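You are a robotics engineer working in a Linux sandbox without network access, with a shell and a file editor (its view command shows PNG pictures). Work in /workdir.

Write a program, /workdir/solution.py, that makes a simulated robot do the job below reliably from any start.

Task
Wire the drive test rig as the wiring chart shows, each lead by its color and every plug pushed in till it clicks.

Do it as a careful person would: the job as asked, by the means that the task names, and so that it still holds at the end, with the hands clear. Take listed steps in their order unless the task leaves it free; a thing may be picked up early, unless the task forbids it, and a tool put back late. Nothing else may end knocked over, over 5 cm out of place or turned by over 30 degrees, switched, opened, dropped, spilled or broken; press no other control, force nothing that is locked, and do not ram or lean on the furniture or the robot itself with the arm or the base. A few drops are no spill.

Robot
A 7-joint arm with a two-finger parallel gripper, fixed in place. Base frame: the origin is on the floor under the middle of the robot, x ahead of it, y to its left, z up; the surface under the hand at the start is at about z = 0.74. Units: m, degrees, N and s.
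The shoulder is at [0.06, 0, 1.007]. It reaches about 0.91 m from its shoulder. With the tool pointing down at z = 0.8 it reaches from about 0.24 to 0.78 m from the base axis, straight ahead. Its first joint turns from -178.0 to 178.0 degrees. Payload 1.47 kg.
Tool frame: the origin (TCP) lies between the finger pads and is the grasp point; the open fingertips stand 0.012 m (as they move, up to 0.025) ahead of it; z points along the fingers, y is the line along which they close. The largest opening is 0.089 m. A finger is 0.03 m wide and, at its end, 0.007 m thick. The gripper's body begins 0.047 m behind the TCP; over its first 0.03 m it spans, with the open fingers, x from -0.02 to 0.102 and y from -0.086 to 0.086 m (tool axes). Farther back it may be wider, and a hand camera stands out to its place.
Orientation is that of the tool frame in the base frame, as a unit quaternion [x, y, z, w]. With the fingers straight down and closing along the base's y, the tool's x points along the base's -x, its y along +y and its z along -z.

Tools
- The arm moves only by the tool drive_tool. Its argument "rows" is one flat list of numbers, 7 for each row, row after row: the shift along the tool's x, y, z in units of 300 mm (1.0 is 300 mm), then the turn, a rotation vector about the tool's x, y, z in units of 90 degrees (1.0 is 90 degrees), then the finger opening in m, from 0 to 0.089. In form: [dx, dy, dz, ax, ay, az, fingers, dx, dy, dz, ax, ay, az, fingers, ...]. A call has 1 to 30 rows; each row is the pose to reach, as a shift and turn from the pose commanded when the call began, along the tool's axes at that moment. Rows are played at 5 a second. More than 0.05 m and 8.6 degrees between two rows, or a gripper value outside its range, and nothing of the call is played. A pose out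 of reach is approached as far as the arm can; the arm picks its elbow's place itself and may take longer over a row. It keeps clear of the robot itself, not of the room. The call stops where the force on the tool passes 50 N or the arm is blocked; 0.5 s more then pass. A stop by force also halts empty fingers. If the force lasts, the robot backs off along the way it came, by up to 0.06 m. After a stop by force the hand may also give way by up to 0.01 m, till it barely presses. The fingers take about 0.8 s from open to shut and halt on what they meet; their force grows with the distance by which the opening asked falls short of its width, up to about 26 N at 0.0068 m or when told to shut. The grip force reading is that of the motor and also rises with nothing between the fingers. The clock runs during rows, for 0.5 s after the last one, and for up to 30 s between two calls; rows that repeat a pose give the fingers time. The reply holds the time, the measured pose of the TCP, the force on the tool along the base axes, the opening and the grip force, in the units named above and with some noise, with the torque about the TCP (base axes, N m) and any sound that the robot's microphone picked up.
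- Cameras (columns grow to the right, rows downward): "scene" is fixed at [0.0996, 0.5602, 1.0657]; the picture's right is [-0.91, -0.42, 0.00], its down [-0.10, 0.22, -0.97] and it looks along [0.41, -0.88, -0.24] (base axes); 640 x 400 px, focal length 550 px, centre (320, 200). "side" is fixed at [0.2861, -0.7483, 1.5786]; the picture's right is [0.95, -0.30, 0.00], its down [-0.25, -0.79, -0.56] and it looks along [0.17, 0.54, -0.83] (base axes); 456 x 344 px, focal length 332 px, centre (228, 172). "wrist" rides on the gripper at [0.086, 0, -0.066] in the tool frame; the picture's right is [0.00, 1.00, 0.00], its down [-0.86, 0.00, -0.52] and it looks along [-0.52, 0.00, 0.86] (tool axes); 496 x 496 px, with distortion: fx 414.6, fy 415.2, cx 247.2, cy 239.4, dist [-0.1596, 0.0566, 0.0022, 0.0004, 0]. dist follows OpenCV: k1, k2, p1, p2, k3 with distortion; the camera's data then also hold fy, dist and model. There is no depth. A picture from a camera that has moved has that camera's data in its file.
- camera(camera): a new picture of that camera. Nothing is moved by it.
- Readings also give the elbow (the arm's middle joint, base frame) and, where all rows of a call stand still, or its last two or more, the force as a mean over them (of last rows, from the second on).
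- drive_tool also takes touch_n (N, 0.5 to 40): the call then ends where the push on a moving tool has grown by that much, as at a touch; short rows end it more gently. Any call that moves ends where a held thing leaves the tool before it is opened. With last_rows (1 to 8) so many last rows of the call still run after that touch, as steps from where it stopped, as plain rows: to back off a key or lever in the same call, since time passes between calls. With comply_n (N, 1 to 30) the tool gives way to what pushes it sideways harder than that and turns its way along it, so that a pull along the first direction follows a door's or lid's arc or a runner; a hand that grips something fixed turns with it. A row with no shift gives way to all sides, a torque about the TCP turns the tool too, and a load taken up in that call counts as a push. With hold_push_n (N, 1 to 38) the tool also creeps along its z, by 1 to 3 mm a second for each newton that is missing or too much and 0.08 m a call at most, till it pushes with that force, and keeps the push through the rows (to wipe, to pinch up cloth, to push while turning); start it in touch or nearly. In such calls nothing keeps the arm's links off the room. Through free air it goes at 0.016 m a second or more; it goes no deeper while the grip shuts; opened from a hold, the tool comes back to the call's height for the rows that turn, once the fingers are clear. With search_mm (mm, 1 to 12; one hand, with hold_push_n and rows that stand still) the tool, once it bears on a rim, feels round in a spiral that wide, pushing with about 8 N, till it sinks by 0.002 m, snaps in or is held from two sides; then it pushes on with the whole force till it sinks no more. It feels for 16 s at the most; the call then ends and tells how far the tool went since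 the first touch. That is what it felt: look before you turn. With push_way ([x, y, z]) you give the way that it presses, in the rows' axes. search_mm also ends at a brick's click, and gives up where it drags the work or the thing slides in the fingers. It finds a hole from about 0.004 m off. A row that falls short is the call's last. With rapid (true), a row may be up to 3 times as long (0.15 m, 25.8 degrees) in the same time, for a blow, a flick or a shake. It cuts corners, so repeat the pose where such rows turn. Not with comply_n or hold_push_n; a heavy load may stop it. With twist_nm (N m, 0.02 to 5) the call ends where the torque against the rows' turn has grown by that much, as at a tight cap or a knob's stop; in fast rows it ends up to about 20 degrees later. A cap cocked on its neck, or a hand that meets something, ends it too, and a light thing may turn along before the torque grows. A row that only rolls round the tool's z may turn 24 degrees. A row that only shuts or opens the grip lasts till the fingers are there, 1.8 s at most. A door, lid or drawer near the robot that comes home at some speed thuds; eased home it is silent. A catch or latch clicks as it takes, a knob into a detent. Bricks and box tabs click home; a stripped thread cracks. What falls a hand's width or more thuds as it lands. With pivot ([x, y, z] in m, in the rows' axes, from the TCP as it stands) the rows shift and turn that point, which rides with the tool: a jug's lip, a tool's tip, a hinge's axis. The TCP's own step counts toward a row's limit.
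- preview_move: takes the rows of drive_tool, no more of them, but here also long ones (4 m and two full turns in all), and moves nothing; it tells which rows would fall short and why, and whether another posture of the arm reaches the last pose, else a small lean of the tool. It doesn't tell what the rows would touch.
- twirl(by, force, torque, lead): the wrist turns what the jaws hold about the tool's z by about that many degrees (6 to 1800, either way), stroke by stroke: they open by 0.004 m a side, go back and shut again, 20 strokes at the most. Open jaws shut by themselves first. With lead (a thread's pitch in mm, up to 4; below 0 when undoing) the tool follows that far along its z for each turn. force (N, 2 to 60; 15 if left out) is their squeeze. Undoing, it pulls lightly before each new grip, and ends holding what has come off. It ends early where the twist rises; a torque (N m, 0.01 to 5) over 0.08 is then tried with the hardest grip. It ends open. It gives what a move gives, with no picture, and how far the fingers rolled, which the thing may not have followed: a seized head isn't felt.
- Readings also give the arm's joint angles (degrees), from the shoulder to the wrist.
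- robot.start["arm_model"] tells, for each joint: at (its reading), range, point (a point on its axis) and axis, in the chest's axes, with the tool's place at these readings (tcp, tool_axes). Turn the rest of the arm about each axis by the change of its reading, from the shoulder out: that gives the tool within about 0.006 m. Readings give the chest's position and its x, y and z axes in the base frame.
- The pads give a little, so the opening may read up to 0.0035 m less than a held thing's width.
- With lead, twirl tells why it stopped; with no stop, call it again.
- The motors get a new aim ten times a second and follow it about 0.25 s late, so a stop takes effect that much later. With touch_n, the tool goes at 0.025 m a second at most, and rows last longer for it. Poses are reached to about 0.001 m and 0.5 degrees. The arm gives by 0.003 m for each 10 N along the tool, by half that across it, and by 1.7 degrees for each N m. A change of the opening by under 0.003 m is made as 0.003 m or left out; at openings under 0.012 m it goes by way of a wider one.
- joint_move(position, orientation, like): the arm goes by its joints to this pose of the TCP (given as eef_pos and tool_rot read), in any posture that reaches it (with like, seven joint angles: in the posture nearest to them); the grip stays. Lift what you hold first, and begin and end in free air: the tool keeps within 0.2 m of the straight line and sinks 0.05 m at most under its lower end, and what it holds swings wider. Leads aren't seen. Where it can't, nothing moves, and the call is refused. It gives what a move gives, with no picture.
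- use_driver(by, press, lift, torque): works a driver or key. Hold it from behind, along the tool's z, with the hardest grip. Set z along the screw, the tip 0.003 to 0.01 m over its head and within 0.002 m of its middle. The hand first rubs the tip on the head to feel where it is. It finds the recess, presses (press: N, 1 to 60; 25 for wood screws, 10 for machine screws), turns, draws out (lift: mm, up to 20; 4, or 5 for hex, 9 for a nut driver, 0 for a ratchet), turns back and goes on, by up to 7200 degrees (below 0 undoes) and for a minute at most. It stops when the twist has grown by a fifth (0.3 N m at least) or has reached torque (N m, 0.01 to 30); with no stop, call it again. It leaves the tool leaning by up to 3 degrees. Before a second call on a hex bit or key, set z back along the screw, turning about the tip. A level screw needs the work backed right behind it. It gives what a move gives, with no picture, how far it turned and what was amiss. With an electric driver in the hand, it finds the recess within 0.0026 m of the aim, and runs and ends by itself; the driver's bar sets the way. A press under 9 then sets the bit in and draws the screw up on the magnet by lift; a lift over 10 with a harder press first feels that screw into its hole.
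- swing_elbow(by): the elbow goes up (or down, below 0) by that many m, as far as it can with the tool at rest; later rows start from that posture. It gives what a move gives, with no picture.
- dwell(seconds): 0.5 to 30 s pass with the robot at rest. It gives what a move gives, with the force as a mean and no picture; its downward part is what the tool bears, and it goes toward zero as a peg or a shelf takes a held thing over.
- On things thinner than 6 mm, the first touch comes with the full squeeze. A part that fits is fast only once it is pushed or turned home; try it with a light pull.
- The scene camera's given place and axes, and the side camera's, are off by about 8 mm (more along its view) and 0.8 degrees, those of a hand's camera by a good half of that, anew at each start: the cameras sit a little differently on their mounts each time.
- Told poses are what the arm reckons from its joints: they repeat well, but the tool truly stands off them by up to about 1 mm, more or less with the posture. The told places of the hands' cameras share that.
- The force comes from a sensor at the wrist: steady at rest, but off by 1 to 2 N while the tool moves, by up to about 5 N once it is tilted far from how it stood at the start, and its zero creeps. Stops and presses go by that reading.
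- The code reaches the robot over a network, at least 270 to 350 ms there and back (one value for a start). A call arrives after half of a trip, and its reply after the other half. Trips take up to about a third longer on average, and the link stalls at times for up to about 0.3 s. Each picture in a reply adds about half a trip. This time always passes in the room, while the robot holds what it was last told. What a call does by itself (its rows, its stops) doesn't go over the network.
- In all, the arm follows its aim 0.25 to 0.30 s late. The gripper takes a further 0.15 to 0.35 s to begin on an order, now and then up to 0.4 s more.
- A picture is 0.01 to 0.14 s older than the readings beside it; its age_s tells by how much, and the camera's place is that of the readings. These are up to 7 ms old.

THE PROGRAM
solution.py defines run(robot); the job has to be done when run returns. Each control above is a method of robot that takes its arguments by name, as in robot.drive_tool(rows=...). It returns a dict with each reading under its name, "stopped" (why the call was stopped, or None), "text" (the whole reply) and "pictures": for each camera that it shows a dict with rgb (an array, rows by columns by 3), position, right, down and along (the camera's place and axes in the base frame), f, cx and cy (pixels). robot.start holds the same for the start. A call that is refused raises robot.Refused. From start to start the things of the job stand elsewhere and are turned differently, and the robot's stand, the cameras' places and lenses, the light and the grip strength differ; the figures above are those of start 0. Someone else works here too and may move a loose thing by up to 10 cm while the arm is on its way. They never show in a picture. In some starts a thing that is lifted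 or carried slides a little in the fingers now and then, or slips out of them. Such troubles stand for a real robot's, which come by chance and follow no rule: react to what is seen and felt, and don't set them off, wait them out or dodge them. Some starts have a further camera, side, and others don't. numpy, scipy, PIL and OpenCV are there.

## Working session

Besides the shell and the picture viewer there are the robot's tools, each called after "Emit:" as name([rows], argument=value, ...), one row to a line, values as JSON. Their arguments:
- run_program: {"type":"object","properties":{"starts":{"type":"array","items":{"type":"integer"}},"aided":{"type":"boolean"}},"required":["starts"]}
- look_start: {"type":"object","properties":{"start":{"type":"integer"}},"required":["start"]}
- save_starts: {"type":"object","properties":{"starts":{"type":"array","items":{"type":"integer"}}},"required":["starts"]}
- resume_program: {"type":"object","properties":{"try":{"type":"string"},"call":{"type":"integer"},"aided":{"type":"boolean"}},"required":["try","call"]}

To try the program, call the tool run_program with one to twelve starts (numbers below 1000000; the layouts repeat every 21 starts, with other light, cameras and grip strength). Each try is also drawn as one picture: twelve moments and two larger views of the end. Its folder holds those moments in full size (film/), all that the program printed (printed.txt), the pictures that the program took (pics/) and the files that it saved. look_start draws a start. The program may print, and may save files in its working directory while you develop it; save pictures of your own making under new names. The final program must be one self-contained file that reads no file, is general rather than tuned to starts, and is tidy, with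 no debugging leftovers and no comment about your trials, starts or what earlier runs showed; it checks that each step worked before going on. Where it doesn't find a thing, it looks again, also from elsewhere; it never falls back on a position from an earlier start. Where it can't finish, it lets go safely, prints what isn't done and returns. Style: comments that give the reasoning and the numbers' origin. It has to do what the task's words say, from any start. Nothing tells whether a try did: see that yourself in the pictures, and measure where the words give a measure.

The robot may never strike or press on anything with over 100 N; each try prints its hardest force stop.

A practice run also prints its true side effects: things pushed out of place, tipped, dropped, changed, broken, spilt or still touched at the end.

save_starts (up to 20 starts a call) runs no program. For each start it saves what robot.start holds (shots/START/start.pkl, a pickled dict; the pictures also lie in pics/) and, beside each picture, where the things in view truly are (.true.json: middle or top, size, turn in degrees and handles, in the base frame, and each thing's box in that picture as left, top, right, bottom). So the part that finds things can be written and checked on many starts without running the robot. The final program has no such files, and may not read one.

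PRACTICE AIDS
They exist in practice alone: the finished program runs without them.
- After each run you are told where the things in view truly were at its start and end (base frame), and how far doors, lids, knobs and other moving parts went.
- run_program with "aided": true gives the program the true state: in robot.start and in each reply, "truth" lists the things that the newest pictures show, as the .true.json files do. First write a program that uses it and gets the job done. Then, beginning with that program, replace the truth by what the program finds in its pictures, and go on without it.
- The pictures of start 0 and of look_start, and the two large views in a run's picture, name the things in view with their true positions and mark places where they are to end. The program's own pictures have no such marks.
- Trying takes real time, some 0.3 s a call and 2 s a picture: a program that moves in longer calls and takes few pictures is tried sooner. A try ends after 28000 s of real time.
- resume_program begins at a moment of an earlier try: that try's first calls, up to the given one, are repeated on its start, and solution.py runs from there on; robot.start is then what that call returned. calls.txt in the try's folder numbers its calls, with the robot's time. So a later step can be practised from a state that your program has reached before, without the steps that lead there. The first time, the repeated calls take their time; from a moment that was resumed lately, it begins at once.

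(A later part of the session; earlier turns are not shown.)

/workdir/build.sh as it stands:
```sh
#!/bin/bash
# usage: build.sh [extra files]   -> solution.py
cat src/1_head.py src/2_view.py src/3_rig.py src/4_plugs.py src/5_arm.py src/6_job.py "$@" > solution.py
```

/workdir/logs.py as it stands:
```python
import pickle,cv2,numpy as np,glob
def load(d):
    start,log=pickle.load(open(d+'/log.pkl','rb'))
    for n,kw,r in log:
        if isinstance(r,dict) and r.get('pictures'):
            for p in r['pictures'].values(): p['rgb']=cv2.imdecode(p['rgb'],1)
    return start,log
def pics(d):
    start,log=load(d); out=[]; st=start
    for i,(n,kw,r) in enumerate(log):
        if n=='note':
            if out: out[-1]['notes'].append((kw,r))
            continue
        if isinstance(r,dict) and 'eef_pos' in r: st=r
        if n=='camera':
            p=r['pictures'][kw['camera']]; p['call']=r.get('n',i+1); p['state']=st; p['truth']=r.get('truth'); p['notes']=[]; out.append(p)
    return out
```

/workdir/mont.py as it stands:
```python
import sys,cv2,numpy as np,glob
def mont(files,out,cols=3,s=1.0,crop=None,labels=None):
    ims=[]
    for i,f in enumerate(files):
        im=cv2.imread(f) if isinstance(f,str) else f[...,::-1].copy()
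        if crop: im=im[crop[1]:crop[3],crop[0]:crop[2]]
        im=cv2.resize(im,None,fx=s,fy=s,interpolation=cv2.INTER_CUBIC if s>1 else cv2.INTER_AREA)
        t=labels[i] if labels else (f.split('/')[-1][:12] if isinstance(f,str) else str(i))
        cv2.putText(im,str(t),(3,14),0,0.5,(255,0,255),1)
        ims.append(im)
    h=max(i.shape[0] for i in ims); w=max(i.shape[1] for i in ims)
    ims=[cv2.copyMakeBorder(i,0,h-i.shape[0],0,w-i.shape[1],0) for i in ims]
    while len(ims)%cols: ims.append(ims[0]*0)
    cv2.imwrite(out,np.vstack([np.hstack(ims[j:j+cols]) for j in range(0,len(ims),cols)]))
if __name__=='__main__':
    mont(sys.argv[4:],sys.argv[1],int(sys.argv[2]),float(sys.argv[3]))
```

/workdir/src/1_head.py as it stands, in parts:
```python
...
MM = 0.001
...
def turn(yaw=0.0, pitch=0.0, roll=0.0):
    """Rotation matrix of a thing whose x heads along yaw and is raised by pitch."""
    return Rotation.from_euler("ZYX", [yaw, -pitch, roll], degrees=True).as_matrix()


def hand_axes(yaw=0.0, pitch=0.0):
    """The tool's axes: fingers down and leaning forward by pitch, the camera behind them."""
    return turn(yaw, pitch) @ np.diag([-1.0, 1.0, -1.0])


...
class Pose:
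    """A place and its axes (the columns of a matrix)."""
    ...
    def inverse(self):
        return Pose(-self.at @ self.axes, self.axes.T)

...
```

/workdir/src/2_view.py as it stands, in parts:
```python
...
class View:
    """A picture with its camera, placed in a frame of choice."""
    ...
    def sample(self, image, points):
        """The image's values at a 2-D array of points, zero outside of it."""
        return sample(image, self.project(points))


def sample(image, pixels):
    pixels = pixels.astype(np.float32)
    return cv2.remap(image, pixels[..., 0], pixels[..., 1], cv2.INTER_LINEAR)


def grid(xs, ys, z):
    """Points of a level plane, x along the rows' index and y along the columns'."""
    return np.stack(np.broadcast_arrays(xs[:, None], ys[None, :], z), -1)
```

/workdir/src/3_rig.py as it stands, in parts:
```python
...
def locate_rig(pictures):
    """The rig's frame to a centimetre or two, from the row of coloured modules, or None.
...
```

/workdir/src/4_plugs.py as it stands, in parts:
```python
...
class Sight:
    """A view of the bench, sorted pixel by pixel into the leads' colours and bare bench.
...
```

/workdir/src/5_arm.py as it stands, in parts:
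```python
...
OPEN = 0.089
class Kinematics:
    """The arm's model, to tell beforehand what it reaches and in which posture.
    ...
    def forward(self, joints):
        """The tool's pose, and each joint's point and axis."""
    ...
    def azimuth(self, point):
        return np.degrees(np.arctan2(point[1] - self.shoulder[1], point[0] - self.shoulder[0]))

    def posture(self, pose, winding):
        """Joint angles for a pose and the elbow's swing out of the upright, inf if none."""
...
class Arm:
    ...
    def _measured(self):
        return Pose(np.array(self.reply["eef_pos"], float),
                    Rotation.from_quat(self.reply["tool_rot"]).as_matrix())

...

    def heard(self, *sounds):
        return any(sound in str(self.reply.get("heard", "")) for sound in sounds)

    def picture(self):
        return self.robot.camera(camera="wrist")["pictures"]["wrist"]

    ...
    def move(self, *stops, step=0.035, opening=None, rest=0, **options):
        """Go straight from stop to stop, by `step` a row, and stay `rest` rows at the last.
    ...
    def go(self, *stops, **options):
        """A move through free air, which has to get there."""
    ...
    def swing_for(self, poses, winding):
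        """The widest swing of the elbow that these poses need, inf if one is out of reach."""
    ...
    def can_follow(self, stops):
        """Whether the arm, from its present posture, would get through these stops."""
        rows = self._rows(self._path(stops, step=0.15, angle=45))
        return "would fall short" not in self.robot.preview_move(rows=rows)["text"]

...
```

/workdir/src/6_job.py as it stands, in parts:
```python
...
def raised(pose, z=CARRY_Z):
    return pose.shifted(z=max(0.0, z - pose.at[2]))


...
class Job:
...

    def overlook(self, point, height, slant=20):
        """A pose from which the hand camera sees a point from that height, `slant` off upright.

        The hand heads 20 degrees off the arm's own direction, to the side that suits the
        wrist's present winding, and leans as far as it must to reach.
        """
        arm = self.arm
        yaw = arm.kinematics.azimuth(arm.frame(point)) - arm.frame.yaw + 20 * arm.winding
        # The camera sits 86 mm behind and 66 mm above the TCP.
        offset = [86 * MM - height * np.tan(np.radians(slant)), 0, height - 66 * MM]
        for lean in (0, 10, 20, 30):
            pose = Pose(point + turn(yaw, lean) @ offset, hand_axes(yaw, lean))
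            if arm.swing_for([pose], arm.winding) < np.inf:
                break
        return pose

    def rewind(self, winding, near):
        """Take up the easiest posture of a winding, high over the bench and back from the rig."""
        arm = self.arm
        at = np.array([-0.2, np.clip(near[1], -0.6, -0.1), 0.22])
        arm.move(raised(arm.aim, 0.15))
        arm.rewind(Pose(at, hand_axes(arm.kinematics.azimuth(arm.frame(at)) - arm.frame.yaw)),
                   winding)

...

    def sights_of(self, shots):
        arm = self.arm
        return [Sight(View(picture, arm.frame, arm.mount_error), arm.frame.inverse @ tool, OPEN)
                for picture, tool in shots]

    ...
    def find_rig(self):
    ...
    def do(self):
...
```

```bash
cd /workdir && python3 - <<'E'
from lib import *
for s in (0,4,5,9,16,20):
    st=pickle.load(open(f'shots/{s}/start.pkl','rb'))
    rig=locate_rig(st['pictures'].values()); k=Kinematics(st)
    for y in (-0.1,-0.35,-0.6):
        at=np.array([-0.2,y,0.2]); az=k.azimuth(rig(at))-rig.yaw
        out=[]
        for off in (0,20):
          for lean in (0,-15,-30):
            q,sw=k.posture(rig@Pose(at,hand_axes(az+off,lean)),1)
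            out.append('%4d/%3d/%3d/%3d'%(q[1],q[2],q[5],min(sw,999)))
        print(s,y,'r=%.2f'%np.linalg.norm((rig(at)-k.shoulder)[:2]),*out)
print(k.limits)
E
```

```text
0 -0.1 r=0.31  -32/ 16/ 61/ 11  -20/ 30/ 75/ 12  -12/ 68/ 89/ 12  -31/  0/ 61/  0  -18/  1/ 74/  0   -5/  0/ 87/  0
0 -0.35 r=0.39  -16/ 33/ 58/ 10  -11/ 78/ 76/ 12   16/-50/ 92/ 13  -13/  0/ 57/  0   -2/  0/ 74/  0    9/  0/ 90/  0
0 -0.6 r=0.58   24/-32/ 66/ 13   39/-28/ 91/ 18   53/-29/111/999   21/  0/ 65/  0   35/ -1/ 88/  1   51/-13/109/999
4 -0.1 r=0.51   13/-52/ 61/ 11   24/-34/ 82/ 14   39/-27/105/ 17    8/  0/ 60/  0   20/ -1/ 80/  0   34/ -2/101/  1
4 -0.35 r=0.42  -12/ 49/ 58/ 10   11/-74/ 76/ 12   20/-40/ 94/ 14   -8/  0/ 57/  0    2/  0/ 75/  0   15/ -1/ 92/  0
4 -0.6 r=0.46  -16/ 89/ 60/ 17   17/-47/ 79/ 13   28/-31/ 99/ 15    0/  0/ 58/  0   11/  0/ 77/  0   24/ -2/ 96/  0
5 -0.1 r=0.58   26/-31/ 67/ 13   41/-28/ 92/ 19   53/-29/110/999   23/  0/ 65/  0   37/ -1/ 89/  1   51/-13/108/999
5 -0.35 r=0.41  -13/ 44/ 58/ 10   11/-80/ 76/ 12   19/-42/ 94/ 13   -9/  0/ 57/  0    1/  0/ 74/  0   13/ -1/ 91/  0
5 -0.6 r=0.35  -23/ 22/ 59/ 10  -14/ 47/ 75/ 12   12/-75/ 90/ 12  -22/  0/ 58/  0  -10/  0/ 73/  0    2/  0/ 88/  0
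9 -0.1 r=0.42  -11/ 54/ 58/ 10   12/-69/ 77/ 12   21/-38/ 95/ 14   -6/  0/ 57/  0    4/  0/ 75/  0   16/ -1/ 92/  0
9 -0.35 r=0.30  -33/ 16/ 62/ 11  -20/ 29/ 75/ 12  -12/ 66/ 89/ 12  -31/  0/ 61/  0  -18/  1/ 74/  0   -5/  0/ 87/  0
9 -0.6 r=0.36  -21/ 26/ 59/ 11  -12/ 55/ 75/ 12   13/-65/ 91/ 13  -19/  0/ 58/  0   -7/  0/ 73/  0    4/  0/ 89/  0
16 -0.1 r=0.54   18/-40/ 63/ 12   30/-30/ 86/ 16   47/-27/111/ 21   14/  0/ 62/  0   26/ -1/ 83/  0   42/ -3/106/  2
16 -0.35 r=0.35  -22/ 24/ 59/ 10  -13/ 52/ 75/ 12   12/-69/ 91/ 12  -20/  0/ 58/  0   -8/  0/ 73/  0    3/  0/ 88/  0
16 -0.6 r=0.30  -34/ 15/ 62/ 11  -22/ 27/ 76/ 12  -12/ 59/ 89/ 12  -33/  0/ 61/  0  -20/  1/ 74/  0   -7/  0/ 87/  0
20 -0.1 r=0.53   17/-41/ 63/ 12   29/-31/ 85/ 15   46/-27/110/ 20   13/  0/ 61/  0   25/ -1/ 83/  0   41/ -3/105/  2
20 -0.35 r=0.43  -11/ 60/ 58/ 10   13/-63/ 77/ 12   23/-36/ 95/ 14   -5/  0/ 57/  0    5/  0/ 75/  0   18/ -1/ 93/  0
20 -0.6 r=0.46  -10/ 88/ 59/ 11   16/-48/ 79/ 13   28/-31/ 98/ 15    0/  0/ 58/  0   11/  0/ 77/  0   23/ -2/ 95/  0
[[-171.  171.]
 [-112.  114.]
 [-171.  171.]
 [  45.  177.]
 [-171.  171.]
 [ -91.  174.]
 [-171.  171.]]
```

```bash
cd /workdir && python3 - <<'E'
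from lib import *
ims=[]
for s in (0,4,9,16):
    st=pickle.load(open(f'shots/{s}/start.pkl','rb')); ims.append(st['pictures']['scene']['rgb'][...,:3])
mont(ims,'v/a.png',2,1)
import json
t=json.load(open(glob.glob('shots/9/pics/*scene.true.json')[0]))
t=t if isinstance(t,list) else t.get('things',t)
for x in t: print(x['name'],x.get('centre',x.get('top')),x.get('size'))
E
```

```text
red lead [0.383, 0.42, 0.743] None
red plug [0.479, 0.432, 0.746] [0.017, 0.013, 0.045]
red plug [0.473, 0.385, 0.746] [0.017, 0.013, 0.045]
black lead [0.358, 0.269, 0.743] None
black plug [0.445, 0.321, 0.746] [0.017, 0.013, 0.046]
black plug [0.459, 0.275, 0.746] [0.017, 0.013, 0.046]
orange lead [0.362, 0.15, 0.742] None
orange plug [0.49, 0.188, 0.746] [0.017, 0.013, 0.046]
orange plug [0.484, 0.147, 0.746] [0.017, 0.013, 0.046]
white lead [0.407, 0.084, 0.743] None
white plug [0.499, 0.082, 0.746] [0.017, 0.013, 0.045]
white plug [0.494, 0.037, 0.746] [0.017, 0.013, 0.045]
blue lead [0.332, -0.036, 0.743] None
blue plug [0.445, -0.004, 0.746] [0.017, 0.013, 0.049]
blue plug [0.449, -0.052, 0.746] [0.017, 0.013, 0.049]
yellow lead [0.371, -0.125, 0.743] None
```

View /workdir/v/a.png

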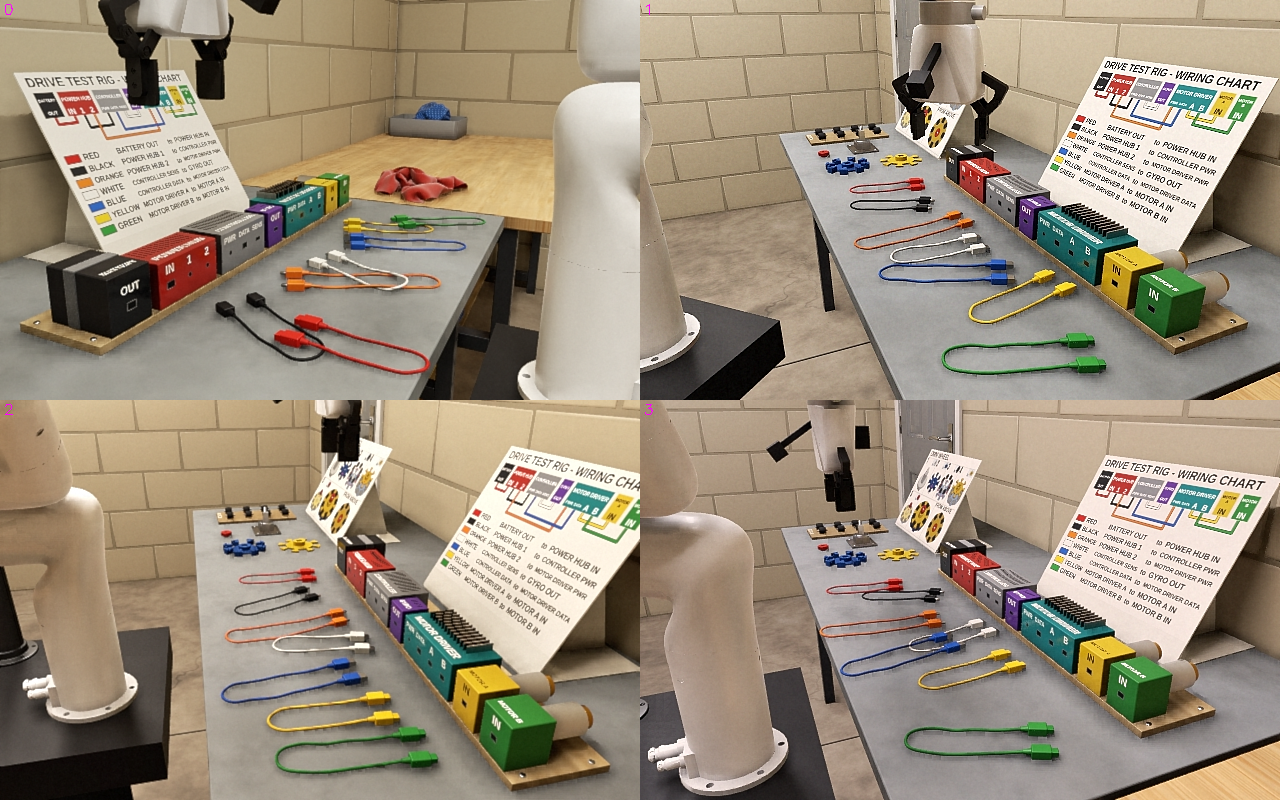

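```bash
cd /workdir && cat > t_cov.py <<'E'
from lib import *
import sys
def overlook(k,rig,w,point,height,slant):
    b=k.azimuth(rig(point))-rig.yaw
    yaw=w*max(0,w*b+15)
    offset=[86*MM-height*np.tan(np.radians(slant)),0,height-66*MM]
    for lean in (0,10,20,30):
        pose=Pose(point+turn(yaw,lean)@offset,hand_axes(yaw,lean))
        q,sw=k.posture(rig@pose,w)
        if sw<np.inf: break
    return pose,lean,sw,q
H,X,SL=float(sys.argv[1]),float(sys.argv[2]),float(sys.argv[3])
ims=[]
for s in (0,4,5,9,16,20):
    st=pickle.load(open(f'shots/{s}/start.pkl','rb'))
    rig=locate_rig(st['pictures'].values()); k=Kinematics(st)
    p=st['pictures']['wrist']; tool0=Pose(np.array(st['eef_pos']),Rotation.from_quat(st['tool_rot']).as_matrix())
    v=View(p); cam=tool0.inverse@v.pose
    pts=grid(np.arange(0.0,-0.335,-2*MM),np.arange(0.09,-0.775,-2*MM),0.)
    for w in (1,-1):
        cov=np.zeros(pts.shape[:2]); info=[]
        for y in (0,-.22,-.44,-.66):
            pose,lean,sw,q=overlook(k,rig,w,np.array([X,y,0]),H,SL)
            v.pose=pose@cam; sg=Sight(v,pose,0.089)
            cov+=v.sample(sg.unhidden,pts)>0.99; info.append((lean,round(sw),round(q[1]),round(np.linalg.norm((rig(pose.at)-k.shoulder)[:2]),2)))
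        print(s,w,'%.3f'%(cov>0).mean(),info)
        ims.append(np.dstack([np.clip(cov*80,0,255).astype(np.uint8)]*3))
mont(ims,'v/a.png',4,1)
E
python3 t_cov.py 0.40 -0.15 26
```

```text
0 1 1.000 [(0, 0, -41, np.float64(0.27)), (0, 0, -41, np.float64(0.27)), (0, 0, -13, np.float64(0.41)), (0, 0, 28, np.float64(0.6))]
0 -1 1.000 [(0, 0, -41, np.float64(0.27)), (0, 0, -41, np.float64(0.27)), (0, 0, -19, np.float64(0.38)), (0, 0, 14, np.float64(0.55))]
4 1 1.000 [(0, 0, 5, np.float64(0.5)), (0, 0, -17, np.float64(0.39)), (0, 0, -22, np.float64(0.36)), (0, 0, -7, np.float64(0.44))]
4 -1 1.000 [(0, 0, 11, np.float64(0.53)), (0, 0, -16, np.float64(0.4)), (0, 0, -22, np.float64(0.36)), (0, 0, -9, np.float64(0.43))]
5 1 1.000 [(0, 0, 24, np.float64(0.59)), (0, 0, -11, np.float64(0.42)), (0, 0, -32, np.float64(0.31)), (0, 0, -34, np.float64(0.3))]
5 -1 1.000 [(10, 2, 26, np.float64(0.61)), (0, 0, -5, np.float64(0.45)), (0, 0, -32, np.float64(0.31)), (0, 0, -34, np.float64(0.3))]
9 1 1.000 [(0, 0, -10, np.float64(0.43)), (0, 0, -37, np.float64(0.29)), (0, 0, -45, np.float64(0.25)), (0, 0, -24, np.float64(0.35))]
9 -1 1.000 [(0, 0, -2, np.float64(0.47)), (0, 0, -35, np.float64(0.3)), (0, 0, -45, np.float64(0.25)), (0, 0, -29, np.float64(0.33))]
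16 1 1.000 [(0, 0, 14, np.float64(0.54)), (0, 0, -21, np.float64(0.37)), (0, 0, -44, np.float64(0.26)), (0, 0, -44, np.float64(0.26))]
16 -1 1.000 [(0, 0, 27, np.float64(0.6)), (0, 0, -14, np.float64(0.41)), (0, 0, -43, np.float64(0.26)), (0, 0, -44, np.float64(0.25))]
20 1 1.000 [(0, 0, 11, np.float64(0.53)), (0, 0, -13, np.float64(0.41)), (0, 0, -21, np.float64(0.37)), (0, 0, -8, np.float64(0.44))]
20 -1 1.000 [(0, 0, 17, np.float64(0.56)), (0, 0, -12, np.float64(0.42)), (0, 0, -21, np.float64(0.37)), (0, 0, -10, np.float64(0.43))]
```

View /workdir/v/a.png

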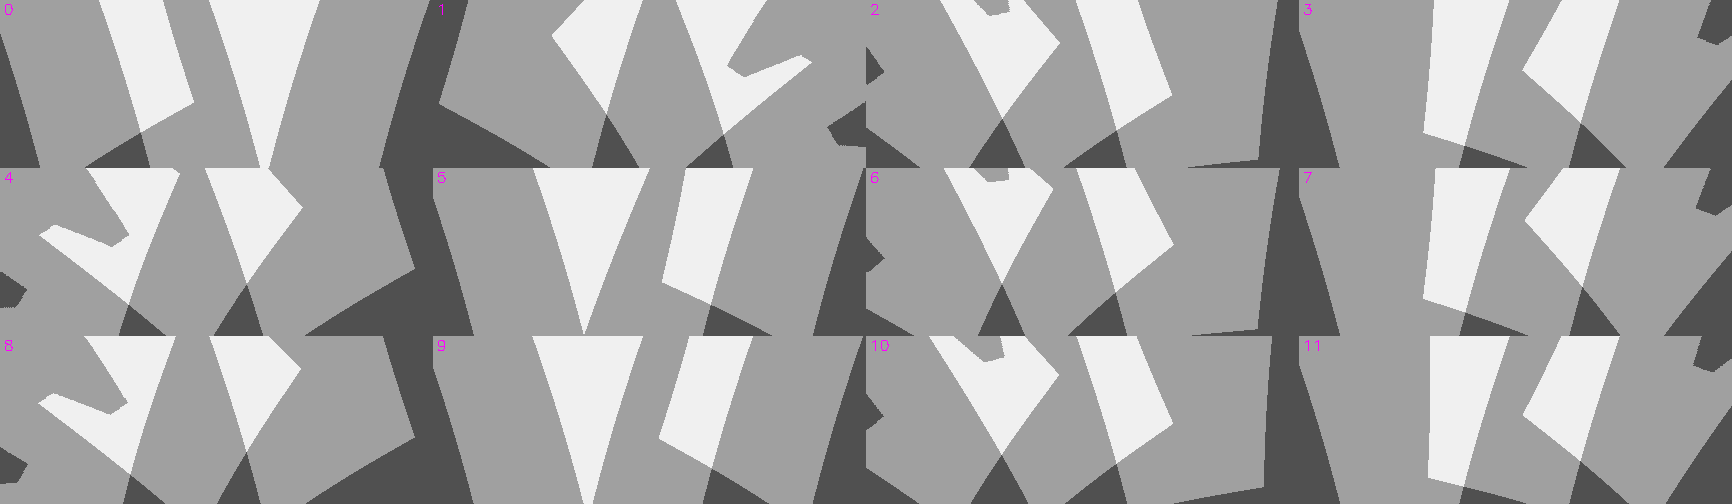

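```bash
cd /workdir && sed -i 's/for lean in (0,10,20,30):/for lean in (-10,0,10,20,30):/; s/round(np.linalg.norm((rig(pose.at)-k.shoulder)\[:2\]),2)/int(1000*np.linalg.norm((rig(pose.at)-k.shoulder)[:2]))/' t_cov.py && python3 t_cov.py 0.35 -0.15 23
```

```text
0 1 0.924 [(-10, 0, -14, 361), (-10, 0, -15, 360), (-10, 0, 5, 474), (0, 0, 31, 620)]
0 -1 0.969 [(-10, 0, -15, 361), (-10, 0, -15, 359), (-10, 0, 7, 471), (0, 0, 24, 592)]
4 1 0.959 [(-10, 1, 38, 597), (-10, 0, 9, 484), (-10, 0, 4, 455), (-10, 0, 17, 525)]
4 -1 0.948 [(-10, 2, 36, 600), (-10, 0, 9, 485), (-10, 0, 4, 455), (-10, 0, 18, 524)]
5 1 0.969 [(0, 0, 35, 633), (-10, 0, 16, 516), (-10, 0, -6, 404), (-10, 0, -8, 394)]
5 -1 0.926 [(10, 2, 30, 636), (-10, 0, 15, 519), (-10, 0, -6, 405), (-10, 0, -8, 394)]
9 1 0.958 [(-10, 0, 17, 519), (-10, 0, -11, 381), (-10, 0, -19, 340), (-10, 0, -3, 426)]
9 -1 0.948 [(-10, 0, 15, 523), (-10, 0, -11, 382), (-10, 0, -19, 340), (-10, 0, -2, 424)]
16 1 0.968 [(0, 0, 23, 588), (-10, 0, 5, 464), (-10, 0, -17, 347), (-10, 0, -17, 347)]
16 -1 0.929 [(0, 0, 30, 618), (-10, 0, 4, 467), (-10, 0, -17, 348), (-10, 0, -17, 346)]
20 1 0.961 [(0, 0, 20, 576), (-10, 0, 14, 505), (-10, 0, 5, 463), (-10, 0, 16, 520)]
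20 -1 0.944 [(0, 0, 23, 591), (-10, 0, 13, 505), (-10, 0, 5, 463), (-10, 0, 17, 519)]
```

```bash
cd /workdir && python3 t_cov.py 0.36 -0.16 27 | cut -c1-12 | xargs
```

```text
0 1 1.000 [( 0 -1 1.000 [ 4 1 1.000 [( 4 -1 1.000 [ 5 1 1.000 [( 5 -1 1.000 [ 9 1 1.000 [( 9 -1 1.000 [ 16 1 1.000 [ 16 -1 1.000 20 1 1.000 [ 20 -1 1.000
```

```bash
cd /workdir && cp -r src src_v1 && python3 - <<'E'
import re
s=open('src/6_job.py').read()
a=s.index('    def overlook(self'); b=s.index('    def sights_of(')
s=s[:a]+'''    def overlook(self, point, height, slant, leans=(0, 10, 20, 30)):
        """A pose from which the hand camera sees a point from that height, `slant` off the tool.

        The hand heads for the rig as far as the wrist's present winding lets it with ease,
        and leans as far as it must to reach.
        """
        arm = self.arm
        yaw = arm.winding * max(0.0, arm.winding * arm.bearing(point) + 15)
        # The camera sits 86 mm behind and 66 mm above the TCP.
        offset = [86 * MM - height * np.tan(np.radians(slant)), 0, height - 66 * MM]
        for lean in leans:
            pose = Pose(point + turn(yaw, lean) @ offset, hand_axes(yaw, lean))
            if arm.swing_for([pose], arm.winding) < np.inf:
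                break
        return pose

    def rewind(self, winding, near, aside=0):
        """Take up a fresh posture of a winding, high over the bench and back from the rig.

        With the upper arm upright, the first and third joints are in line and a posture may
        come out twisted by half a turn.  So the hand leans back until the arm leans forward.
        """
        arm = self.arm
        at = np.array([-0.13, np.clip(near[1], -0.62, -0.05), 0.2])
        for lean in (0, -10, -20, -30, -40):
            pose = Pose(at, hand_axes(arm.bearing(at) + aside * winding, lean))
            joints = arm.kinematics.posture(arm.frame @ pose, winding)[0]
            if joints[1] > 20:
                break
        arm.move(raised(arm.aim, 0.17))
        arm.rewind(pose, joints)

    def travel(self, *stops, **options):
        """Take the empty hand through stops, from a fresh posture if this one would not do."""
        if not self.arm.can_follow(stops):
            self.rewind(self.arm.winding, stops[-1].at, aside=20)
        self.arm.go(*stops, **options)

    def survey(self):
        """Pictures that cover the bench before the rig, from the nearer end to the farther."""
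        arm, shots = self.arm, []
        alongs = [0.0, -0.22, -0.44, -0.66]
        for y in alongs if arm.pose.at[1] > -0.33 else alongs[::-1]:
            self.travel(raised(arm.aim, 0.12), self.overlook(
                np.array([-0.16, y, 0]), 0.36, 27, leans=(-10, 0, 10, 20, 30)), opening=OPEN)
            shots.append((arm.picture(), arm.frame @ arm.pose))
        return shots

'''+s[b:]
open('src/6_job.py','w').write(s)
s=open('src/5_arm.py').read()
a=s.index('    def rewind(self')
s=s[:a]+'''    def rewind(self, pose, joints):
        """Go to a pose by the joints, in the posture nearest to these; the hand has to be empty."""
        target = self.frame @ pose
        self.reply = self.robot.joint_move(
            position=target.at.tolist(), like=joints.tolist(),
            orientation=Rotation.from_matrix(target.axes).as_quat().tolist())
        self._aim = self._measured()


'''
s=s.replace('''    def heard(self''','''    def bearing(self, point):
        """The heading from the shoulder to a point."""
        return self.kinematics.azimuth(self.frame(point)) - self.frame.yaw

    def heard(self''')
open('src/5_arm.py','w').write(s)
E
cat > src/exp.py <<'E'

def run(robot):
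    job = Job(robot)
    job.find_rig()
    job.survey()
    print('agreeing', [r for n, k, r in _log if k == 'calibrated'][0][2])
E
./build.sh src/exp.py src/dev_tail.py
```

```text
(no output)
```

Emit:
run_program(starts=[1,2,3,6,7,9,10,13,14,15,16,17])

```text
start 1: the program ran to its end; ended at 49 s after 42 calls; force stops 0; side effects: none; picture: runs/010_start1/film.png
truly, at the start (base frame, m): red lead middle [0.514, 0.431, 0.743]; red plug middle [0.61, 0.421, 0.746], turned -110.0 degrees; red plug middle [0.594, 0.376, 0.746], turned -110.0 degrees; black lead middle [0.471, 0.341, 0.743]; black plug middle [0.571, 0.326, 0.746], turned -112.0 degrees; black plug middle [0.553, 0.282, 0.746], turned -112.0 degrees; orange lead middle [0.421, 0.173, 0.742]; orange plug middle [0.543, 0.216, 0.746], turned -81.0 degrees; orange plug middle [0.55, 0.168, 0.746], turned -81.0 degrees; white lead middle [0.456, 0.072, 0.743]; white plug middle [0.552, 0.08, 0.746], turned -99.0 degrees; white plug middle [0.544, 0.033, 0.746], turned -99.0 degrees; blue lead middle [0.469, -0.058, 0.743]; blue plug middle [0.581, -0.021, 0.746], turned -83.0 degrees; blue plug middle [0.586, -0.069, 0.746], turned -83.0 degrees; yellow lead middle [0.491, -0.15, 0.743]
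truly, at the end (base frame, m): red lead middle [0.514, 0.431, 0.743]; red plug middle [0.61, 0.421, 0.746], turned -110.0 degrees; red plug middle [0.594, 0.376, 0.746], turned -110.0 degrees; black lead middle [0.471, 0.341, 0.743]; black plug middle [0.571, 0.326, 0.746], turned -112.0 degrees; black plug middle [0.553, 0.282, 0.746], turned -112.0 degrees; orange lead middle [0.421, 0.173, 0.742]; orange plug middle [0.543, 0.216, 0.746], turned -81.0 degrees; orange plug middle [0.55, 0.168, 0.746], turned -81.0 degrees; white lead middle [0.456, 0.072, 0.743]; white plug middle [0.552, 0.08, 0.746], turned -99.0 degrees; white plug middle [0.544, 0.033, 0.746], turned -99.0 degrees; blue lead middle [0.469, -0.058, 0.743]; blue plug middle [0.581, -0.021, 0.746], turned -83.0 degrees; blue plug middle [0.586, -0.069, 0.746], turned -83.0 degrees; yellow lead middle [0.491, -0.15, 0.743]
agreeing [3 5 4 5 5 3]
wall 42 cpu 5 calls 42

start 2: the program ran to its end; ended at 47 s after 42 calls; force stops 0; side effects: none; picture: runs/010_start2/film.png
truly, at the start (base frame, m): red lead middle [0.408, 0.424, 0.743]; red plug middle [0.483, 0.486, 0.746], turned -65.0 degrees; red plug middle [0.503, 0.442, 0.746], turned -65.0 degrees; black lead middle [0.371, 0.322, 0.743]; black plug middle [0.466, 0.356, 0.746], turned -83.0 degrees; black plug middle [0.471, 0.309, 0.746], turned -83.0 degrees; orange lead middle [0.421, 0.251, 0.742]; orange plug middle [0.55, 0.262, 0.746], turned -96.0 degrees; orange plug middle [0.544, 0.214, 0.746], turned -96.0 degrees; white lead middle [0.428, 0.122, 0.743]; white plug middle [0.518, 0.158, 0.746], turned -83.0 degrees; white plug middle [0.524, 0.11, 0.746], turned -83.0 degrees; blue lead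 middle [0.387, 0.034, 0.743]; blue plug middle [0.5, 0.07, 0.746], turned -84.0 degrees; blue plug middle [0.505, 0.022, 0.746], turned -84.0 degrees; yellow lead middle [0.389, -0.091, 0.743]
truly, at the end (base frame, m): red lead middle [0.408, 0.424, 0.743]; red plug middle [0.483, 0.486, 0.746], turned -65.0 degrees; red plug middle [0.503, 0.442, 0.746], turned -65.0 degrees; black lead middle [0.371, 0.322, 0.743]; black plug middle [0.466, 0.356, 0.746], turned -83.0 degrees; black plug middle [0.471, 0.309, 0.746], turned -83.0 degrees; orange lead middle [0.421, 0.251, 0.742]; orange plug middle [0.55, 0.262, 0.746], turned -96.0 degrees; orange plug middle [0.544, 0.214, 0.746], turned -96.0 degrees; white lead middle [0.428, 0.122, 0.743]; white plug middle [0.518, 0.158, 0.746], turned -83.0 degrees; white plug middle [0.524, 0.11, 0.746], turned -83.0 degrees; blue lead middle [0.387, 0.034, 0.743]; blue plug middle [0.5, 0.07, 0.746], turned -84.0 degrees; blue plug middle [0.505, 0.022, 0.746], turned -84.0 degrees; yellow lead middle [0.389, -0.091, 0.743]
agreeing [4 4 4 4 4 2]
wall 41 cpu 5 calls 42

start 3: the program ran to its end; ended at 49 s after 42 calls; force stops 0; side effects: none; picture: runs/010_start3/film.png
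truly, at the start (base frame, m): red lead middle [0.395, 0.52, 0.743]; red plug middle [0.483, 0.559, 0.746], turned -81.0 degrees; red plug middle [0.491, 0.512, 0.746], turned -81.0 degrees; black lead middle [0.347, 0.387, 0.743]; black plug middle [0.445, 0.411, 0.746], turned -90.0 degrees; black plug middle [0.445, 0.363, 0.746], turned -90.0 degrees; orange lead middle [0.385, 0.344, 0.749]; orange plug middle [0.507, 0.355, 0.747], turned -91.0 degrees; orange plug middle [0.506, 0.307, 0.746], turned -92.0 degrees; white lead middle [0.413, 0.22, 0.743]; white plug middle [0.507, 0.199, 0.746], turned -117.0 degrees; white plug middle [0.485, 0.156, 0.746], turned -117.0 degrees; blue lead middle [0.374, 0.061, 0.743]; blue plug middle [0.492, 0.071, 0.746], turned -97.0 degrees; blue plug middle [0.486, 0.023, 0.746], turned -97.0 degrees; yellow lead middle [0.327, -0.01, 0.743]
truly, at the end (base frame, m): red lead middle [0.395, 0.52, 0.743]; red plug middle [0.483, 0.559, 0.746], turned -81.0 degrees; red plug middle [0.491, 0.512, 0.746], turned -81.0 degrees; black lead middle [0.347, 0.387, 0.743]; black plug middle [0.445, 0.411, 0.746], turned -90.0 degrees; black plug middle [0.445, 0.363, 0.746], turned -90.0 degrees; orange lead middle [0.385, 0.344, 0.749]; orange plug middle [0.507, 0.355, 0.747], turned -91.0 degrees; orange plug middle [0.506, 0.307, 0.746], turned -92.0 degrees; white lead middle [0.413, 0.22, 0.743]; white plug middle [0.507, 0.199, 0.746], turned -117.0 degrees; white plug middle [0.485, 0.156, 0.746], turned -117.0 degrees; blue lead middle [0.374, 0.061, 0.743]; blue plug middle [0.492, 0.071, 0.746], turned -97.0 degrees; blue plug middle [0.486, 0.023, 0.746], turned -97.0 degrees; yellow lead middle [0.327, -0.01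, 0.743]
agreeing [4 4 4 4 4 5]
wall 42 cpu 5 calls 42

start 6: the program ran to its end; ended at 53 s after 42 calls; force stops 0; side effects: none; picture: runs/010_start6/film.png
truly, at the start (base frame, m): red lead middle [0.541, -0.021, 0.743]; red plug middle [0.637, -0.026, 0.746], turned -108.0 degrees; red plug middle [0.623, -0.072, 0.746], turned -108.0 degrees; black lead middle [0.441, -0.105, 0.743]; black plug middle [0.536, -0.142, 0.746], turned -125.0 degrees; black plug middle [0.508, -0.181, 0.746], turned -125.0 degrees; orange lead middle [0.369, -0.19, 0.743]; orange plug middle [0.488, -0.242, 0.747], turned -123.0 degrees; orange plug middle [0.46, -0.28, 0.746], turned -124.0 degrees; white lead middle [0.486, -0.24, 0.743]; white plug middle [0.58, -0.261, 0.746], turned -117.0 degrees; white plug middle [0.558, -0.304, 0.746], turned -117.0 degrees; blue lead middle [0.347, -0.274, 0.743]; blue plug middle [0.445, -0.338, 0.746], turned -135.0 degrees; blue plug middle [0.412, -0.372, 0.746], turned -135.0 degrees; yellow lead middle [0.246, -0.411, 0.743]
truly, at the end (base frame, m): red lead middle [0.541, -0.021, 0.743]; red plug middle [0.637, -0.026, 0.746], turned -108.0 degrees; red plug middle [0.623, -0.072, 0.746], turned -108.0 degrees; black lead middle [0.441, -0.105, 0.743]; black plug middle [0.536, -0.142, 0.746], turned -125.0 degrees; black plug middle [0.508, -0.181, 0.746], turned -125.0 degrees; orange lead middle [0.369, -0.19, 0.743]; orange plug middle [0.488, -0.242, 0.747], turned -123.0 degrees; orange plug middle [0.46, -0.28, 0.746], turned -124.0 degrees; white lead middle [0.486, -0.24, 0.743]; white plug middle [0.58, -0.261, 0.746], turned -117.0 degrees; white plug middle [0.558, -0.304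, 0.746], turned -117.0 degrees; blue lead middle [0.347, -0.274, 0.743]; blue plug middle [0.445, -0.338, 0.746], turned -135.0 degrees; blue plug middle [0.412, -0.372, 0.746], turned -135.0 degrees; yellow lead middle [0.246, -0.411, 0.743]
agreeing [3 5 4 4 4 3]
wall 43 cpu 5 calls 42

start 7: the program ran to its end; ended at 50 s after 42 calls; force stops 0; side effects: none; picture: runs/010_start7/film.png
truly, at the start (base frame, m): red lead middle [0.471, 0.386, 0.743]; red plug middle [0.561, 0.421, 0.746], turned -83.0 degrees; red plug middle [0.567, 0.374, 0.746], turned -83.0 degrees; black lead middle [0.483, 0.301, 0.743]; black plug middle [0.584, 0.313, 0.746], turned -97.0 degrees; black plug middle [0.578, 0.265, 0.746], turned -97.0 degrees; orange lead middle [0.481, 0.15, 0.743]; orange plug middle [0.6, 0.201, 0.746], turned -84.0 degrees; orange plug middle [0.609, 0.15, 0.746], turned -77.0 degrees; white lead middle [0.5, 0.118, 0.744]; white plug middle [0.592, 0.089, 0.747], turned -119.0 degrees; white plug middle [0.566, 0.049, 0.746], turned -121.0 degrees; blue lead middle [0.474, -0.049, 0.743]; blue plug middle [0.584, -0.006, 0.746], turned -80.0 degrees; blue plug middle [0.592, -0.053, 0.746], turned -80.0 degrees; yellow lead middle [0.497, -0.126, 0.743]
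truly, at the end (base frame, m): red lead middle [0.471, 0.386, 0.743]; red plug middle [0.561, 0.421, 0.746], turned -83.0 degrees; red plug middle [0.567, 0.374, 0.746], turned -83.0 degrees; black lead middle [0.483, 0.301, 0.743]; black plug middle [0.584, 0.313, 0.746], turned -97.0 degrees; black plug middle [0.578, 0.265, 0.746], turned -97.0 degrees; orange lead middle [0.481, 0.15, 0.743]; orange plug middle [0.6, 0.201, 0.746], turned -84.0 degrees; orange plug middle [0.609, 0.15, 0.746], turned -77.0 degrees; white lead middle [0.5, 0.118, 0.744]; white plug middle [0.592, 0.089, 0.747], turned -119.0 degrees; white plug middle [0.566, 0.049, 0.746], turned -121.0 degrees; blue lead middle [0.474, -0.049, 0.743]; blue plug middle [0.584, -0.006, 0.746], turned -80.0 degrees; blue plug middle [0.592, -0.053, 0.746], turned -80.0 degrees; yellow lead middle [0.497, -0.126, 0.743]
agreeing [4 4 4 4 4 2]
wall 42 cpu 4 calls 42

start 9: the program ran to its end; ended at 51 s after 42 calls; force stops 0; side effects: none; picture: runs/010_start9/film.png
truly, at the start (base frame, m): red lead middle [0.383, 0.42, 0.743]; red plug middle [0.479, 0.432, 0.746], turned -97.0 degrees; red plug middle [0.473, 0.385, 0.746], turned -98.0 degrees; black lead middle [0.358, 0.269, 0.743]; black plug middle [0.445, 0.321, 0.746], turned -73.0 degrees; black plug middle [0.459, 0.275, 0.746], turned -73.0 degrees; orange lead middle [0.362, 0.15, 0.742]; orange plug middle [0.49, 0.188, 0.746], turned -83.0 degrees; orange plug middle [0.484, 0.147, 0.746], turned -79.0 degrees; white lead middle [0.407, 0.084, 0.743]; white plug middle [0.499, 0.082, 0.746], turned -108.0 degrees; white plug middle [0.494, 0.037, 0.746], turned -107.0 degrees; blue lead middle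 [0.332, -0.036, 0.743]; blue plug middle [0.445, -0.004, 0.746], turned -86.0 degrees; blue plug middle [0.449, -0.052, 0.746], turned -86.0 degrees; yellow lead middle [0.371, -0.125, 0.743]
truly, at the end (base frame, m): red lead middle [0.383, 0.42, 0.743]; red plug middle [0.479, 0.432, 0.746], turned -97.0 degrees; red plug middle [0.473, 0.385, 0.746], turned -98.0 degrees; black lead middle [0.358, 0.269, 0.743]; black plug middle [0.445, 0.321, 0.746], turned -73.0 degrees; black plug middle [0.459, 0.275, 0.746], turned -73.0 degrees; orange lead middle [0.362, 0.15, 0.742]; orange plug middle [0.49, 0.188, 0.746], turned -83.0 degrees; orange plug middle [0.484, 0.147, 0.746], turned -79.0 degrees; white lead middle [0.407, 0.084, 0.743]; white plug middle [0.499, 0.082, 0.746], turned -108.0 degrees; white plug middle [0.494, 0.037, 0.746], turned -107.0 degrees; blue lead middle [0.332, -0.036, 0.743]; blue plug middle [0.445, -0.004, 0.746], turned -86.0 degrees; blue plug middle [0.449, -0.052, 0.746], turned -86.0 degrees; yellow lead middle [0.371, -0.125, 0.743]
agreeing [4 6 4 4 4 4]
wall 44 cpu 5 calls 42

start 10: the program ran to its end; ended at 49 s after 42 calls; force stops 0; side effects: none; picture: runs/010_start10/film.png
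truly, at the start (base frame, m): red lead middle [0.442, 0.422, 0.743]; red plug middle [0.538, 0.432, 0.746], turned -99.0 degrees; red plug middle [0.53, 0.384, 0.746], turned -99.0 degrees; black lead middle [0.483, 0.276, 0.743]; black plug middle [0.572, 0.325, 0.746], turned -75.0 degrees; black plug middle [0.584, 0.279, 0.746], turned -75.0 degrees; orange lead middle [0.49, 0.173, 0.742]; orange plug middle [0.619, 0.178, 0.746], turned -98.0 degrees; orange plug middle [0.612, 0.131, 0.746], turned -98.0 degrees; white lead middle [0.482, 0.063, 0.743]; white plug middle [0.574, 0.09, 0.746], turned -88.0 degrees; white plug middle [0.576, 0.042, 0.746], turned -88.0 degrees; blue lead middle [0.424, -0.031, 0.743]; blue plug middle [0.537, 0.003, 0.746], turned -85.0 degrees; blue plug middle [0.542, -0.045, 0.746], turned -85.0 degrees; yellow lead middle [0.457, -0.111, 0.743]
truly, at the end (base frame, m): red lead middle [0.442, 0.422, 0.743]; red plug middle [0.538, 0.432, 0.746], turned -99.0 degrees; red plug middle [0.53, 0.384, 0.746], turned -99.0 degrees; black lead middle [0.483, 0.276, 0.743]; black plug middle [0.572, 0.325, 0.746], turned -75.0 degrees; black plug middle [0.584, 0.279, 0.746], turned -75.0 degrees; orange lead middle [0.49, 0.173, 0.742]; orange plug middle [0.619, 0.178, 0.746], turned -98.0 degrees; orange plug middle [0.612, 0.131, 0.746], turned -98.0 degrees; white lead middle [0.482, 0.063, 0.743]; white plug middle [0.574, 0.09, 0.746], turned -88.0 degrees; white plug middle [0.576, 0.042, 0.746], turned -88.0 degrees; blue lead middle [0.424, -0.031, 0.743]; blue plug middle [0.537, 0.003, 0.746], turned -85.0 degrees; blue plug middle [0.542, -0.045, 0.746], turned -85.0 degrees; yellow lead middle [0.457, -0.111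, 0.743]
agreeing [3 5 5 4 5 4]
wall 47 cpu 5 calls 42

start 13: the program ran to its end; ended at 49 s after 42 calls; force stops 0; side effects: none; picture: runs/010_start13/film.png
truly, at the start (base frame, m): red lead middle [0.511, -0.06, 0.743]; red plug middle [0.586, -0.12, 0.746], turned -143.0 degrees; red plug middle [0.547, -0.149, 0.746], turned -143.0 degrees; black lead middle [0.63, -0.077, 0.743]; black plug middle [0.712, -0.136, 0.746], turned -139.0 degrees; black plug middle [0.676, -0.167, 0.746], turned -140.0 degrees; orange lead middle [0.462, -0.203, 0.742]; orange plug middle [0.589, -0.226, 0.746], turned -111.0 degrees; orange plug middle [0.572, -0.271, 0.746], turned -111.0 degrees; white lead middle [0.43, -0.266, 0.743]; white plug middle [0.519, -0.304, 0.746], turned -128.0 degrees; white plug middle [0.489, -0.342, 0.746], turned -128.0 degrees; blue lead middle [0.37, -0.302, 0.743]; blue plug middle [0.458, -0.38, 0.746], turned -143.0 degrees; blue plug middle [0.42, -0.409, 0.746], turned -143.0 degrees; yellow lead middle [0.277, -0.427, 0.743]
truly, at the end (base frame, m): red lead middle [0.511, -0.06, 0.743]; red plug middle [0.586, -0.12, 0.746], turned -143.0 degrees; red plug middle [0.547, -0.149, 0.746], turned -143.0 degrees; black lead middle [0.63, -0.077, 0.743]; black plug middle [0.712, -0.136, 0.746], turned -139.0 degrees; black plug middle [0.676, -0.167, 0.746], turned -140.0 degrees; orange lead middle [0.462, -0.203, 0.742]; orange plug middle [0.589, -0.226, 0.746], turned -111.0 degrees; orange plug middle [0.572, -0.271, 0.746], turned -111.0 degrees; white lead middle [0.43, -0.266, 0.743]; white plug middle [0.519, -0.304, 0.746], turned -128.0 degrees; white plug middle [0.489, -0.342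, 0.746], turned -128.0 degrees; blue lead middle [0.37, -0.302, 0.743]; blue plug middle [0.458, -0.38, 0.746], turned -143.0 degrees; blue plug middle [0.42, -0.409, 0.746], turned -143.0 degrees; yellow lead middle [0.277, -0.427, 0.743]
agreeing [4 4 4 3 4 2]
wall 47 cpu 6 calls 42

start 14: the program ran to its end; ended at 47 s after 42 calls; force stops 0; side effects: none; picture: runs/010_start14/film.png
truly, at the start (base frame, m): red lead middle [0.4, 0.493, 0.743]; red plug middle [0.48, 0.552, 0.746], turned -65.0 degrees; red plug middle [0.489, 0.516, 0.746], turned -60.0 degrees; black lead middle [0.432, 0.461, 0.745]; black plug middle [0.535, 0.454, 0.746], turned -104.0 degrees; black plug middle [0.518, 0.414, 0.746], turned -105.0 degrees; orange lead middle [0.401, 0.347, 0.742]; orange plug middle [0.53, 0.357, 0.746], turned -96.0 degrees; orange plug middle [0.524, 0.309, 0.746], turned -96.0 degrees; white lead middle [0.406, 0.277, 0.743]; white plug middle [0.501, 0.264, 0.746], turned -112.0 degrees; white plug middle [0.483, 0.22, 0.746], turned -112.0 degrees; blue lead middle [0.362, 0.166, 0.743]; blue plug middle [0.48, 0.16, 0.746], turned -104.0 degrees; blue plug middle [0.468, 0.114, 0.746], turned -104.0 degrees; yellow lead middle [0.356, 0.067, 0.743]
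truly, at the end (base frame, m): red lead middle [0.4, 0.493, 0.743]; red plug middle [0.48, 0.552, 0.746], turned -65.0 degrees; red plug middle [0.489, 0.516, 0.746], turned -60.0 degrees; black lead middle [0.432, 0.461, 0.745]; black plug middle [0.535, 0.454, 0.746], turned -104.0 degrees; black plug middle [0.518, 0.414, 0.746], turned -105.0 degrees; orange lead middle [0.401, 0.347, 0.742]; orange plug middle [0.53, 0.357, 0.746], turned -96.0 degrees; orange plug middle [0.524, 0.309, 0.746], turned -96.0 degrees; white lead middle [0.406, 0.277, 0.743]; white plug middle [0.501, 0.264, 0.746], turned -112.0 degrees; white plug middle [0.483, 0.22, 0.746], turned -112.0 degrees; blue lead middle [0.362, 0.166, 0.743]; blue plug middle [0.48, 0.16, 0.746], turned -104.0 degrees; blue plug middle [0.468, 0.114, 0.746], turned -104.0 degrees; yellow lead middle [0.356, 0.067, 0.743]
agreeing [4 4 4 3 4 3]
wall 52 cpu 5 calls 42

start 15: the program ran to its end; ended at 55 s after 44 calls; force stops 0; side effects: none; picture: runs/010_start15/film.png
truly, at the start (base frame, m): red lead middle [0.354, 0.486, 0.743]; red plug middle [0.435, 0.538, 0.746], turned -72.0 degrees; red plug middle [0.45, 0.493, 0.746], turned -72.0 degrees; black lead middle [0.451, 0.412, 0.743]; black plug middle [0.55, 0.435, 0.746], turned -91.0 degrees; black plug middle [0.549, 0.387, 0.746], turned -91.0 degrees; orange lead middle [0.373, 0.287, 0.742]; orange plug middle [0.486, 0.348, 0.746], turned -72.0 degrees; orange plug middle [0.501, 0.302, 0.746], turned -72.0 degrees; white lead middle [0.425, 0.182, 0.743]; white plug middle [0.503, 0.238, 0.746], turned -69.0 degrees; white plug middle [0.52, 0.193, 0.746], turned -69.0 degrees; blue lead middle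 [0.406, 0.11, 0.743]; blue plug middle [0.523, 0.129, 0.746], turned -92.0 degrees; blue plug middle [0.521, 0.081, 0.746], turned -92.0 degrees; yellow lead middle [0.407, -0.013, 0.743]
truly, at the end (base frame, m): red lead middle [0.354, 0.486, 0.743]; red plug middle [0.435, 0.538, 0.746], turned -72.0 degrees; red plug middle [0.45, 0.493, 0.746], turned -72.0 degrees; black lead middle [0.451, 0.412, 0.743]; black plug middle [0.55, 0.435, 0.746], turned -91.0 degrees; black plug middle [0.549, 0.387, 0.746], turned -91.0 degrees; orange lead middle [0.373, 0.287, 0.742]; orange plug middle [0.486, 0.348, 0.746], turned -72.0 degrees; orange plug middle [0.501, 0.302, 0.746], turned -72.0 degrees; white lead middle [0.425, 0.182, 0.743]; white plug middle [0.503, 0.238, 0.746], turned -69.0 degrees; white plug middle [0.52, 0.193, 0.746], turned -69.0 degrees; blue lead middle [0.406, 0.11, 0.743]; blue plug middle [0.523, 0.129, 0.746], turned -92.0 degrees; blue plug middle [0.521, 0.081, 0.746], turned -92.0 degrees; yellow lead middle [0.407, -0.013, 0.743]
agreeing [4 4 3 4 4 4]
wall 55 cpu 5 calls 44

start 16: the program ran to its end; ended at 49 s after 42 calls; force stops 0; side effects: none; picture: runs/010_start16/film.png
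truly, at the start (base frame, m): red lead middle [0.329, 0.564, 0.743]; red plug middle [0.426, 0.564, 0.746], turned -105.0 degrees; red plug middle [0.414, 0.518, 0.746], turned -105.0 degrees; black lead middle [0.398, 0.486, 0.743]; black plug middle [0.498, 0.459, 0.746], turned -124.0 degrees; black plug middle [0.471, 0.419, 0.746], turned -124.0 degrees; orange lead middle [0.311, 0.329, 0.742]; orange plug middle [0.439, 0.334, 0.746], turned -98.0 degrees; orange plug middle [0.432, 0.287, 0.746], turned -98.0 degrees; white lead middle [0.418, 0.218, 0.743]; white plug middle [0.508, 0.252, 0.746], turned -83.0 degrees; white plug middle [0.513, 0.205, 0.746], turned -83.0 degrees; blue lead middle [0.309, 0.183, 0.743]; blue plug middle [0.42, 0.222, 0.747], turned -82.0 degrees; blue plug middle [0.426, 0.174, 0.746], turned -83.0 degrees; yellow lead middle [0.397, 0.086, 0.743]
truly, at the end (base frame, m): red lead middle [0.329, 0.564, 0.743]; red plug middle [0.426, 0.564, 0.746], turned -105.0 degrees; red plug middle [0.414, 0.518, 0.746], turned -105.0 degrees; black lead middle [0.398, 0.486, 0.743]; black plug middle [0.498, 0.459, 0.746], turned -124.0 degrees; black plug middle [0.471, 0.419, 0.746], turned -124.0 degrees; orange lead middle [0.311, 0.329, 0.742]; orange plug middle [0.439, 0.334, 0.746], turned -98.0 degrees; orange plug middle [0.432, 0.287, 0.746], turned -98.0 degrees; white lead middle [0.418, 0.218, 0.743]; white plug middle [0.508, 0.252, 0.746], turned -83.0 degrees; white plug middle [0.513, 0.205, 0.746], turned -83.0 degrees; blue lead middle [0.309, 0.183, 0.743]; blue plug middle [0.42, 0.222, 0.747], turned -82.0 degrees; blue plug middle [0.426, 0.174, 0.746], turned -83.0 degrees; yellow lead middle [0.397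, 0.086, 0.743]
agreeing [4 3 4 4 5 4]
wall 52 cpu 5 calls 42

start 17: the program ran to its end; ended at 47 s after 42 calls; force stops 0; side effects: none; picture: runs/010_start17/film.png
truly, at the start (base frame, m): red lead middle [0.628, 0.021, 0.743]; red plug middle [0.702, -0.04, 0.746], turned -144.0 degrees; red plug middle [0.664, -0.068, 0.746], turned -144.0 degrees; black lead middle [0.481, -0.054, 0.743]; black plug middle [0.58, -0.073, 0.746], turned -115.0 degrees; black plug middle [0.56, -0.117, 0.746], turned -115.0 degrees; orange lead middle [0.508, -0.129, 0.742]; orange plug middle [0.633, -0.173, 0.746], turned -134.0 degrees; orange plug middle [0.6, -0.208, 0.746], turned -134.0 degrees; white lead middle [0.408, -0.255, 0.743]; white plug middle [0.497, -0.292, 0.746], turned -127.0 degrees; white plug middle [0.468, -0.33, 0.746], turned -128.0 degrees; blue lead middle [0.282, -0.272, 0.743]; blue plug middle [0.382, -0.334, 0.746], turned -133.0 degrees; blue plug middle [0.349, -0.369, 0.746], turned -133.0 degrees; yellow lead middle [0.256, -0.388, 0.743]
truly, at the end (base frame, m): red lead middle [0.628, 0.021, 0.743]; red plug middle [0.702, -0.04, 0.746], turned -144.0 degrees; red plug middle [0.664, -0.068, 0.746], turned -144.0 degrees; black lead middle [0.481, -0.054, 0.743]; black plug middle [0.58, -0.073, 0.746], turned -115.0 degrees; black plug middle [0.56, -0.117, 0.746], turned -115.0 degrees; orange lead middle [0.508, -0.129, 0.742]; orange plug middle [0.633, -0.173, 0.746], turned -134.0 degrees; orange plug middle [0.6, -0.208, 0.746], turned -134.0 degrees; white lead middle [0.408, -0.255, 0.743]; white plug middle [0.497, -0.292, 0.746], turned -127.0 degrees; white plug middle [0.468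, -0.33, 0.746], turned -128.0 degrees; blue lead middle [0.282, -0.272, 0.743]; blue plug middle [0.382, -0.334, 0.746], turned -133.0 degrees; blue plug middle [0.349, -0.369, 0.746], turned -133.0 degrees; yellow lead middle [0.256, -0.388, 0.743]
agreeing [4 4 4 3 4 3]
wall 42 cpu 5 calls 42
```

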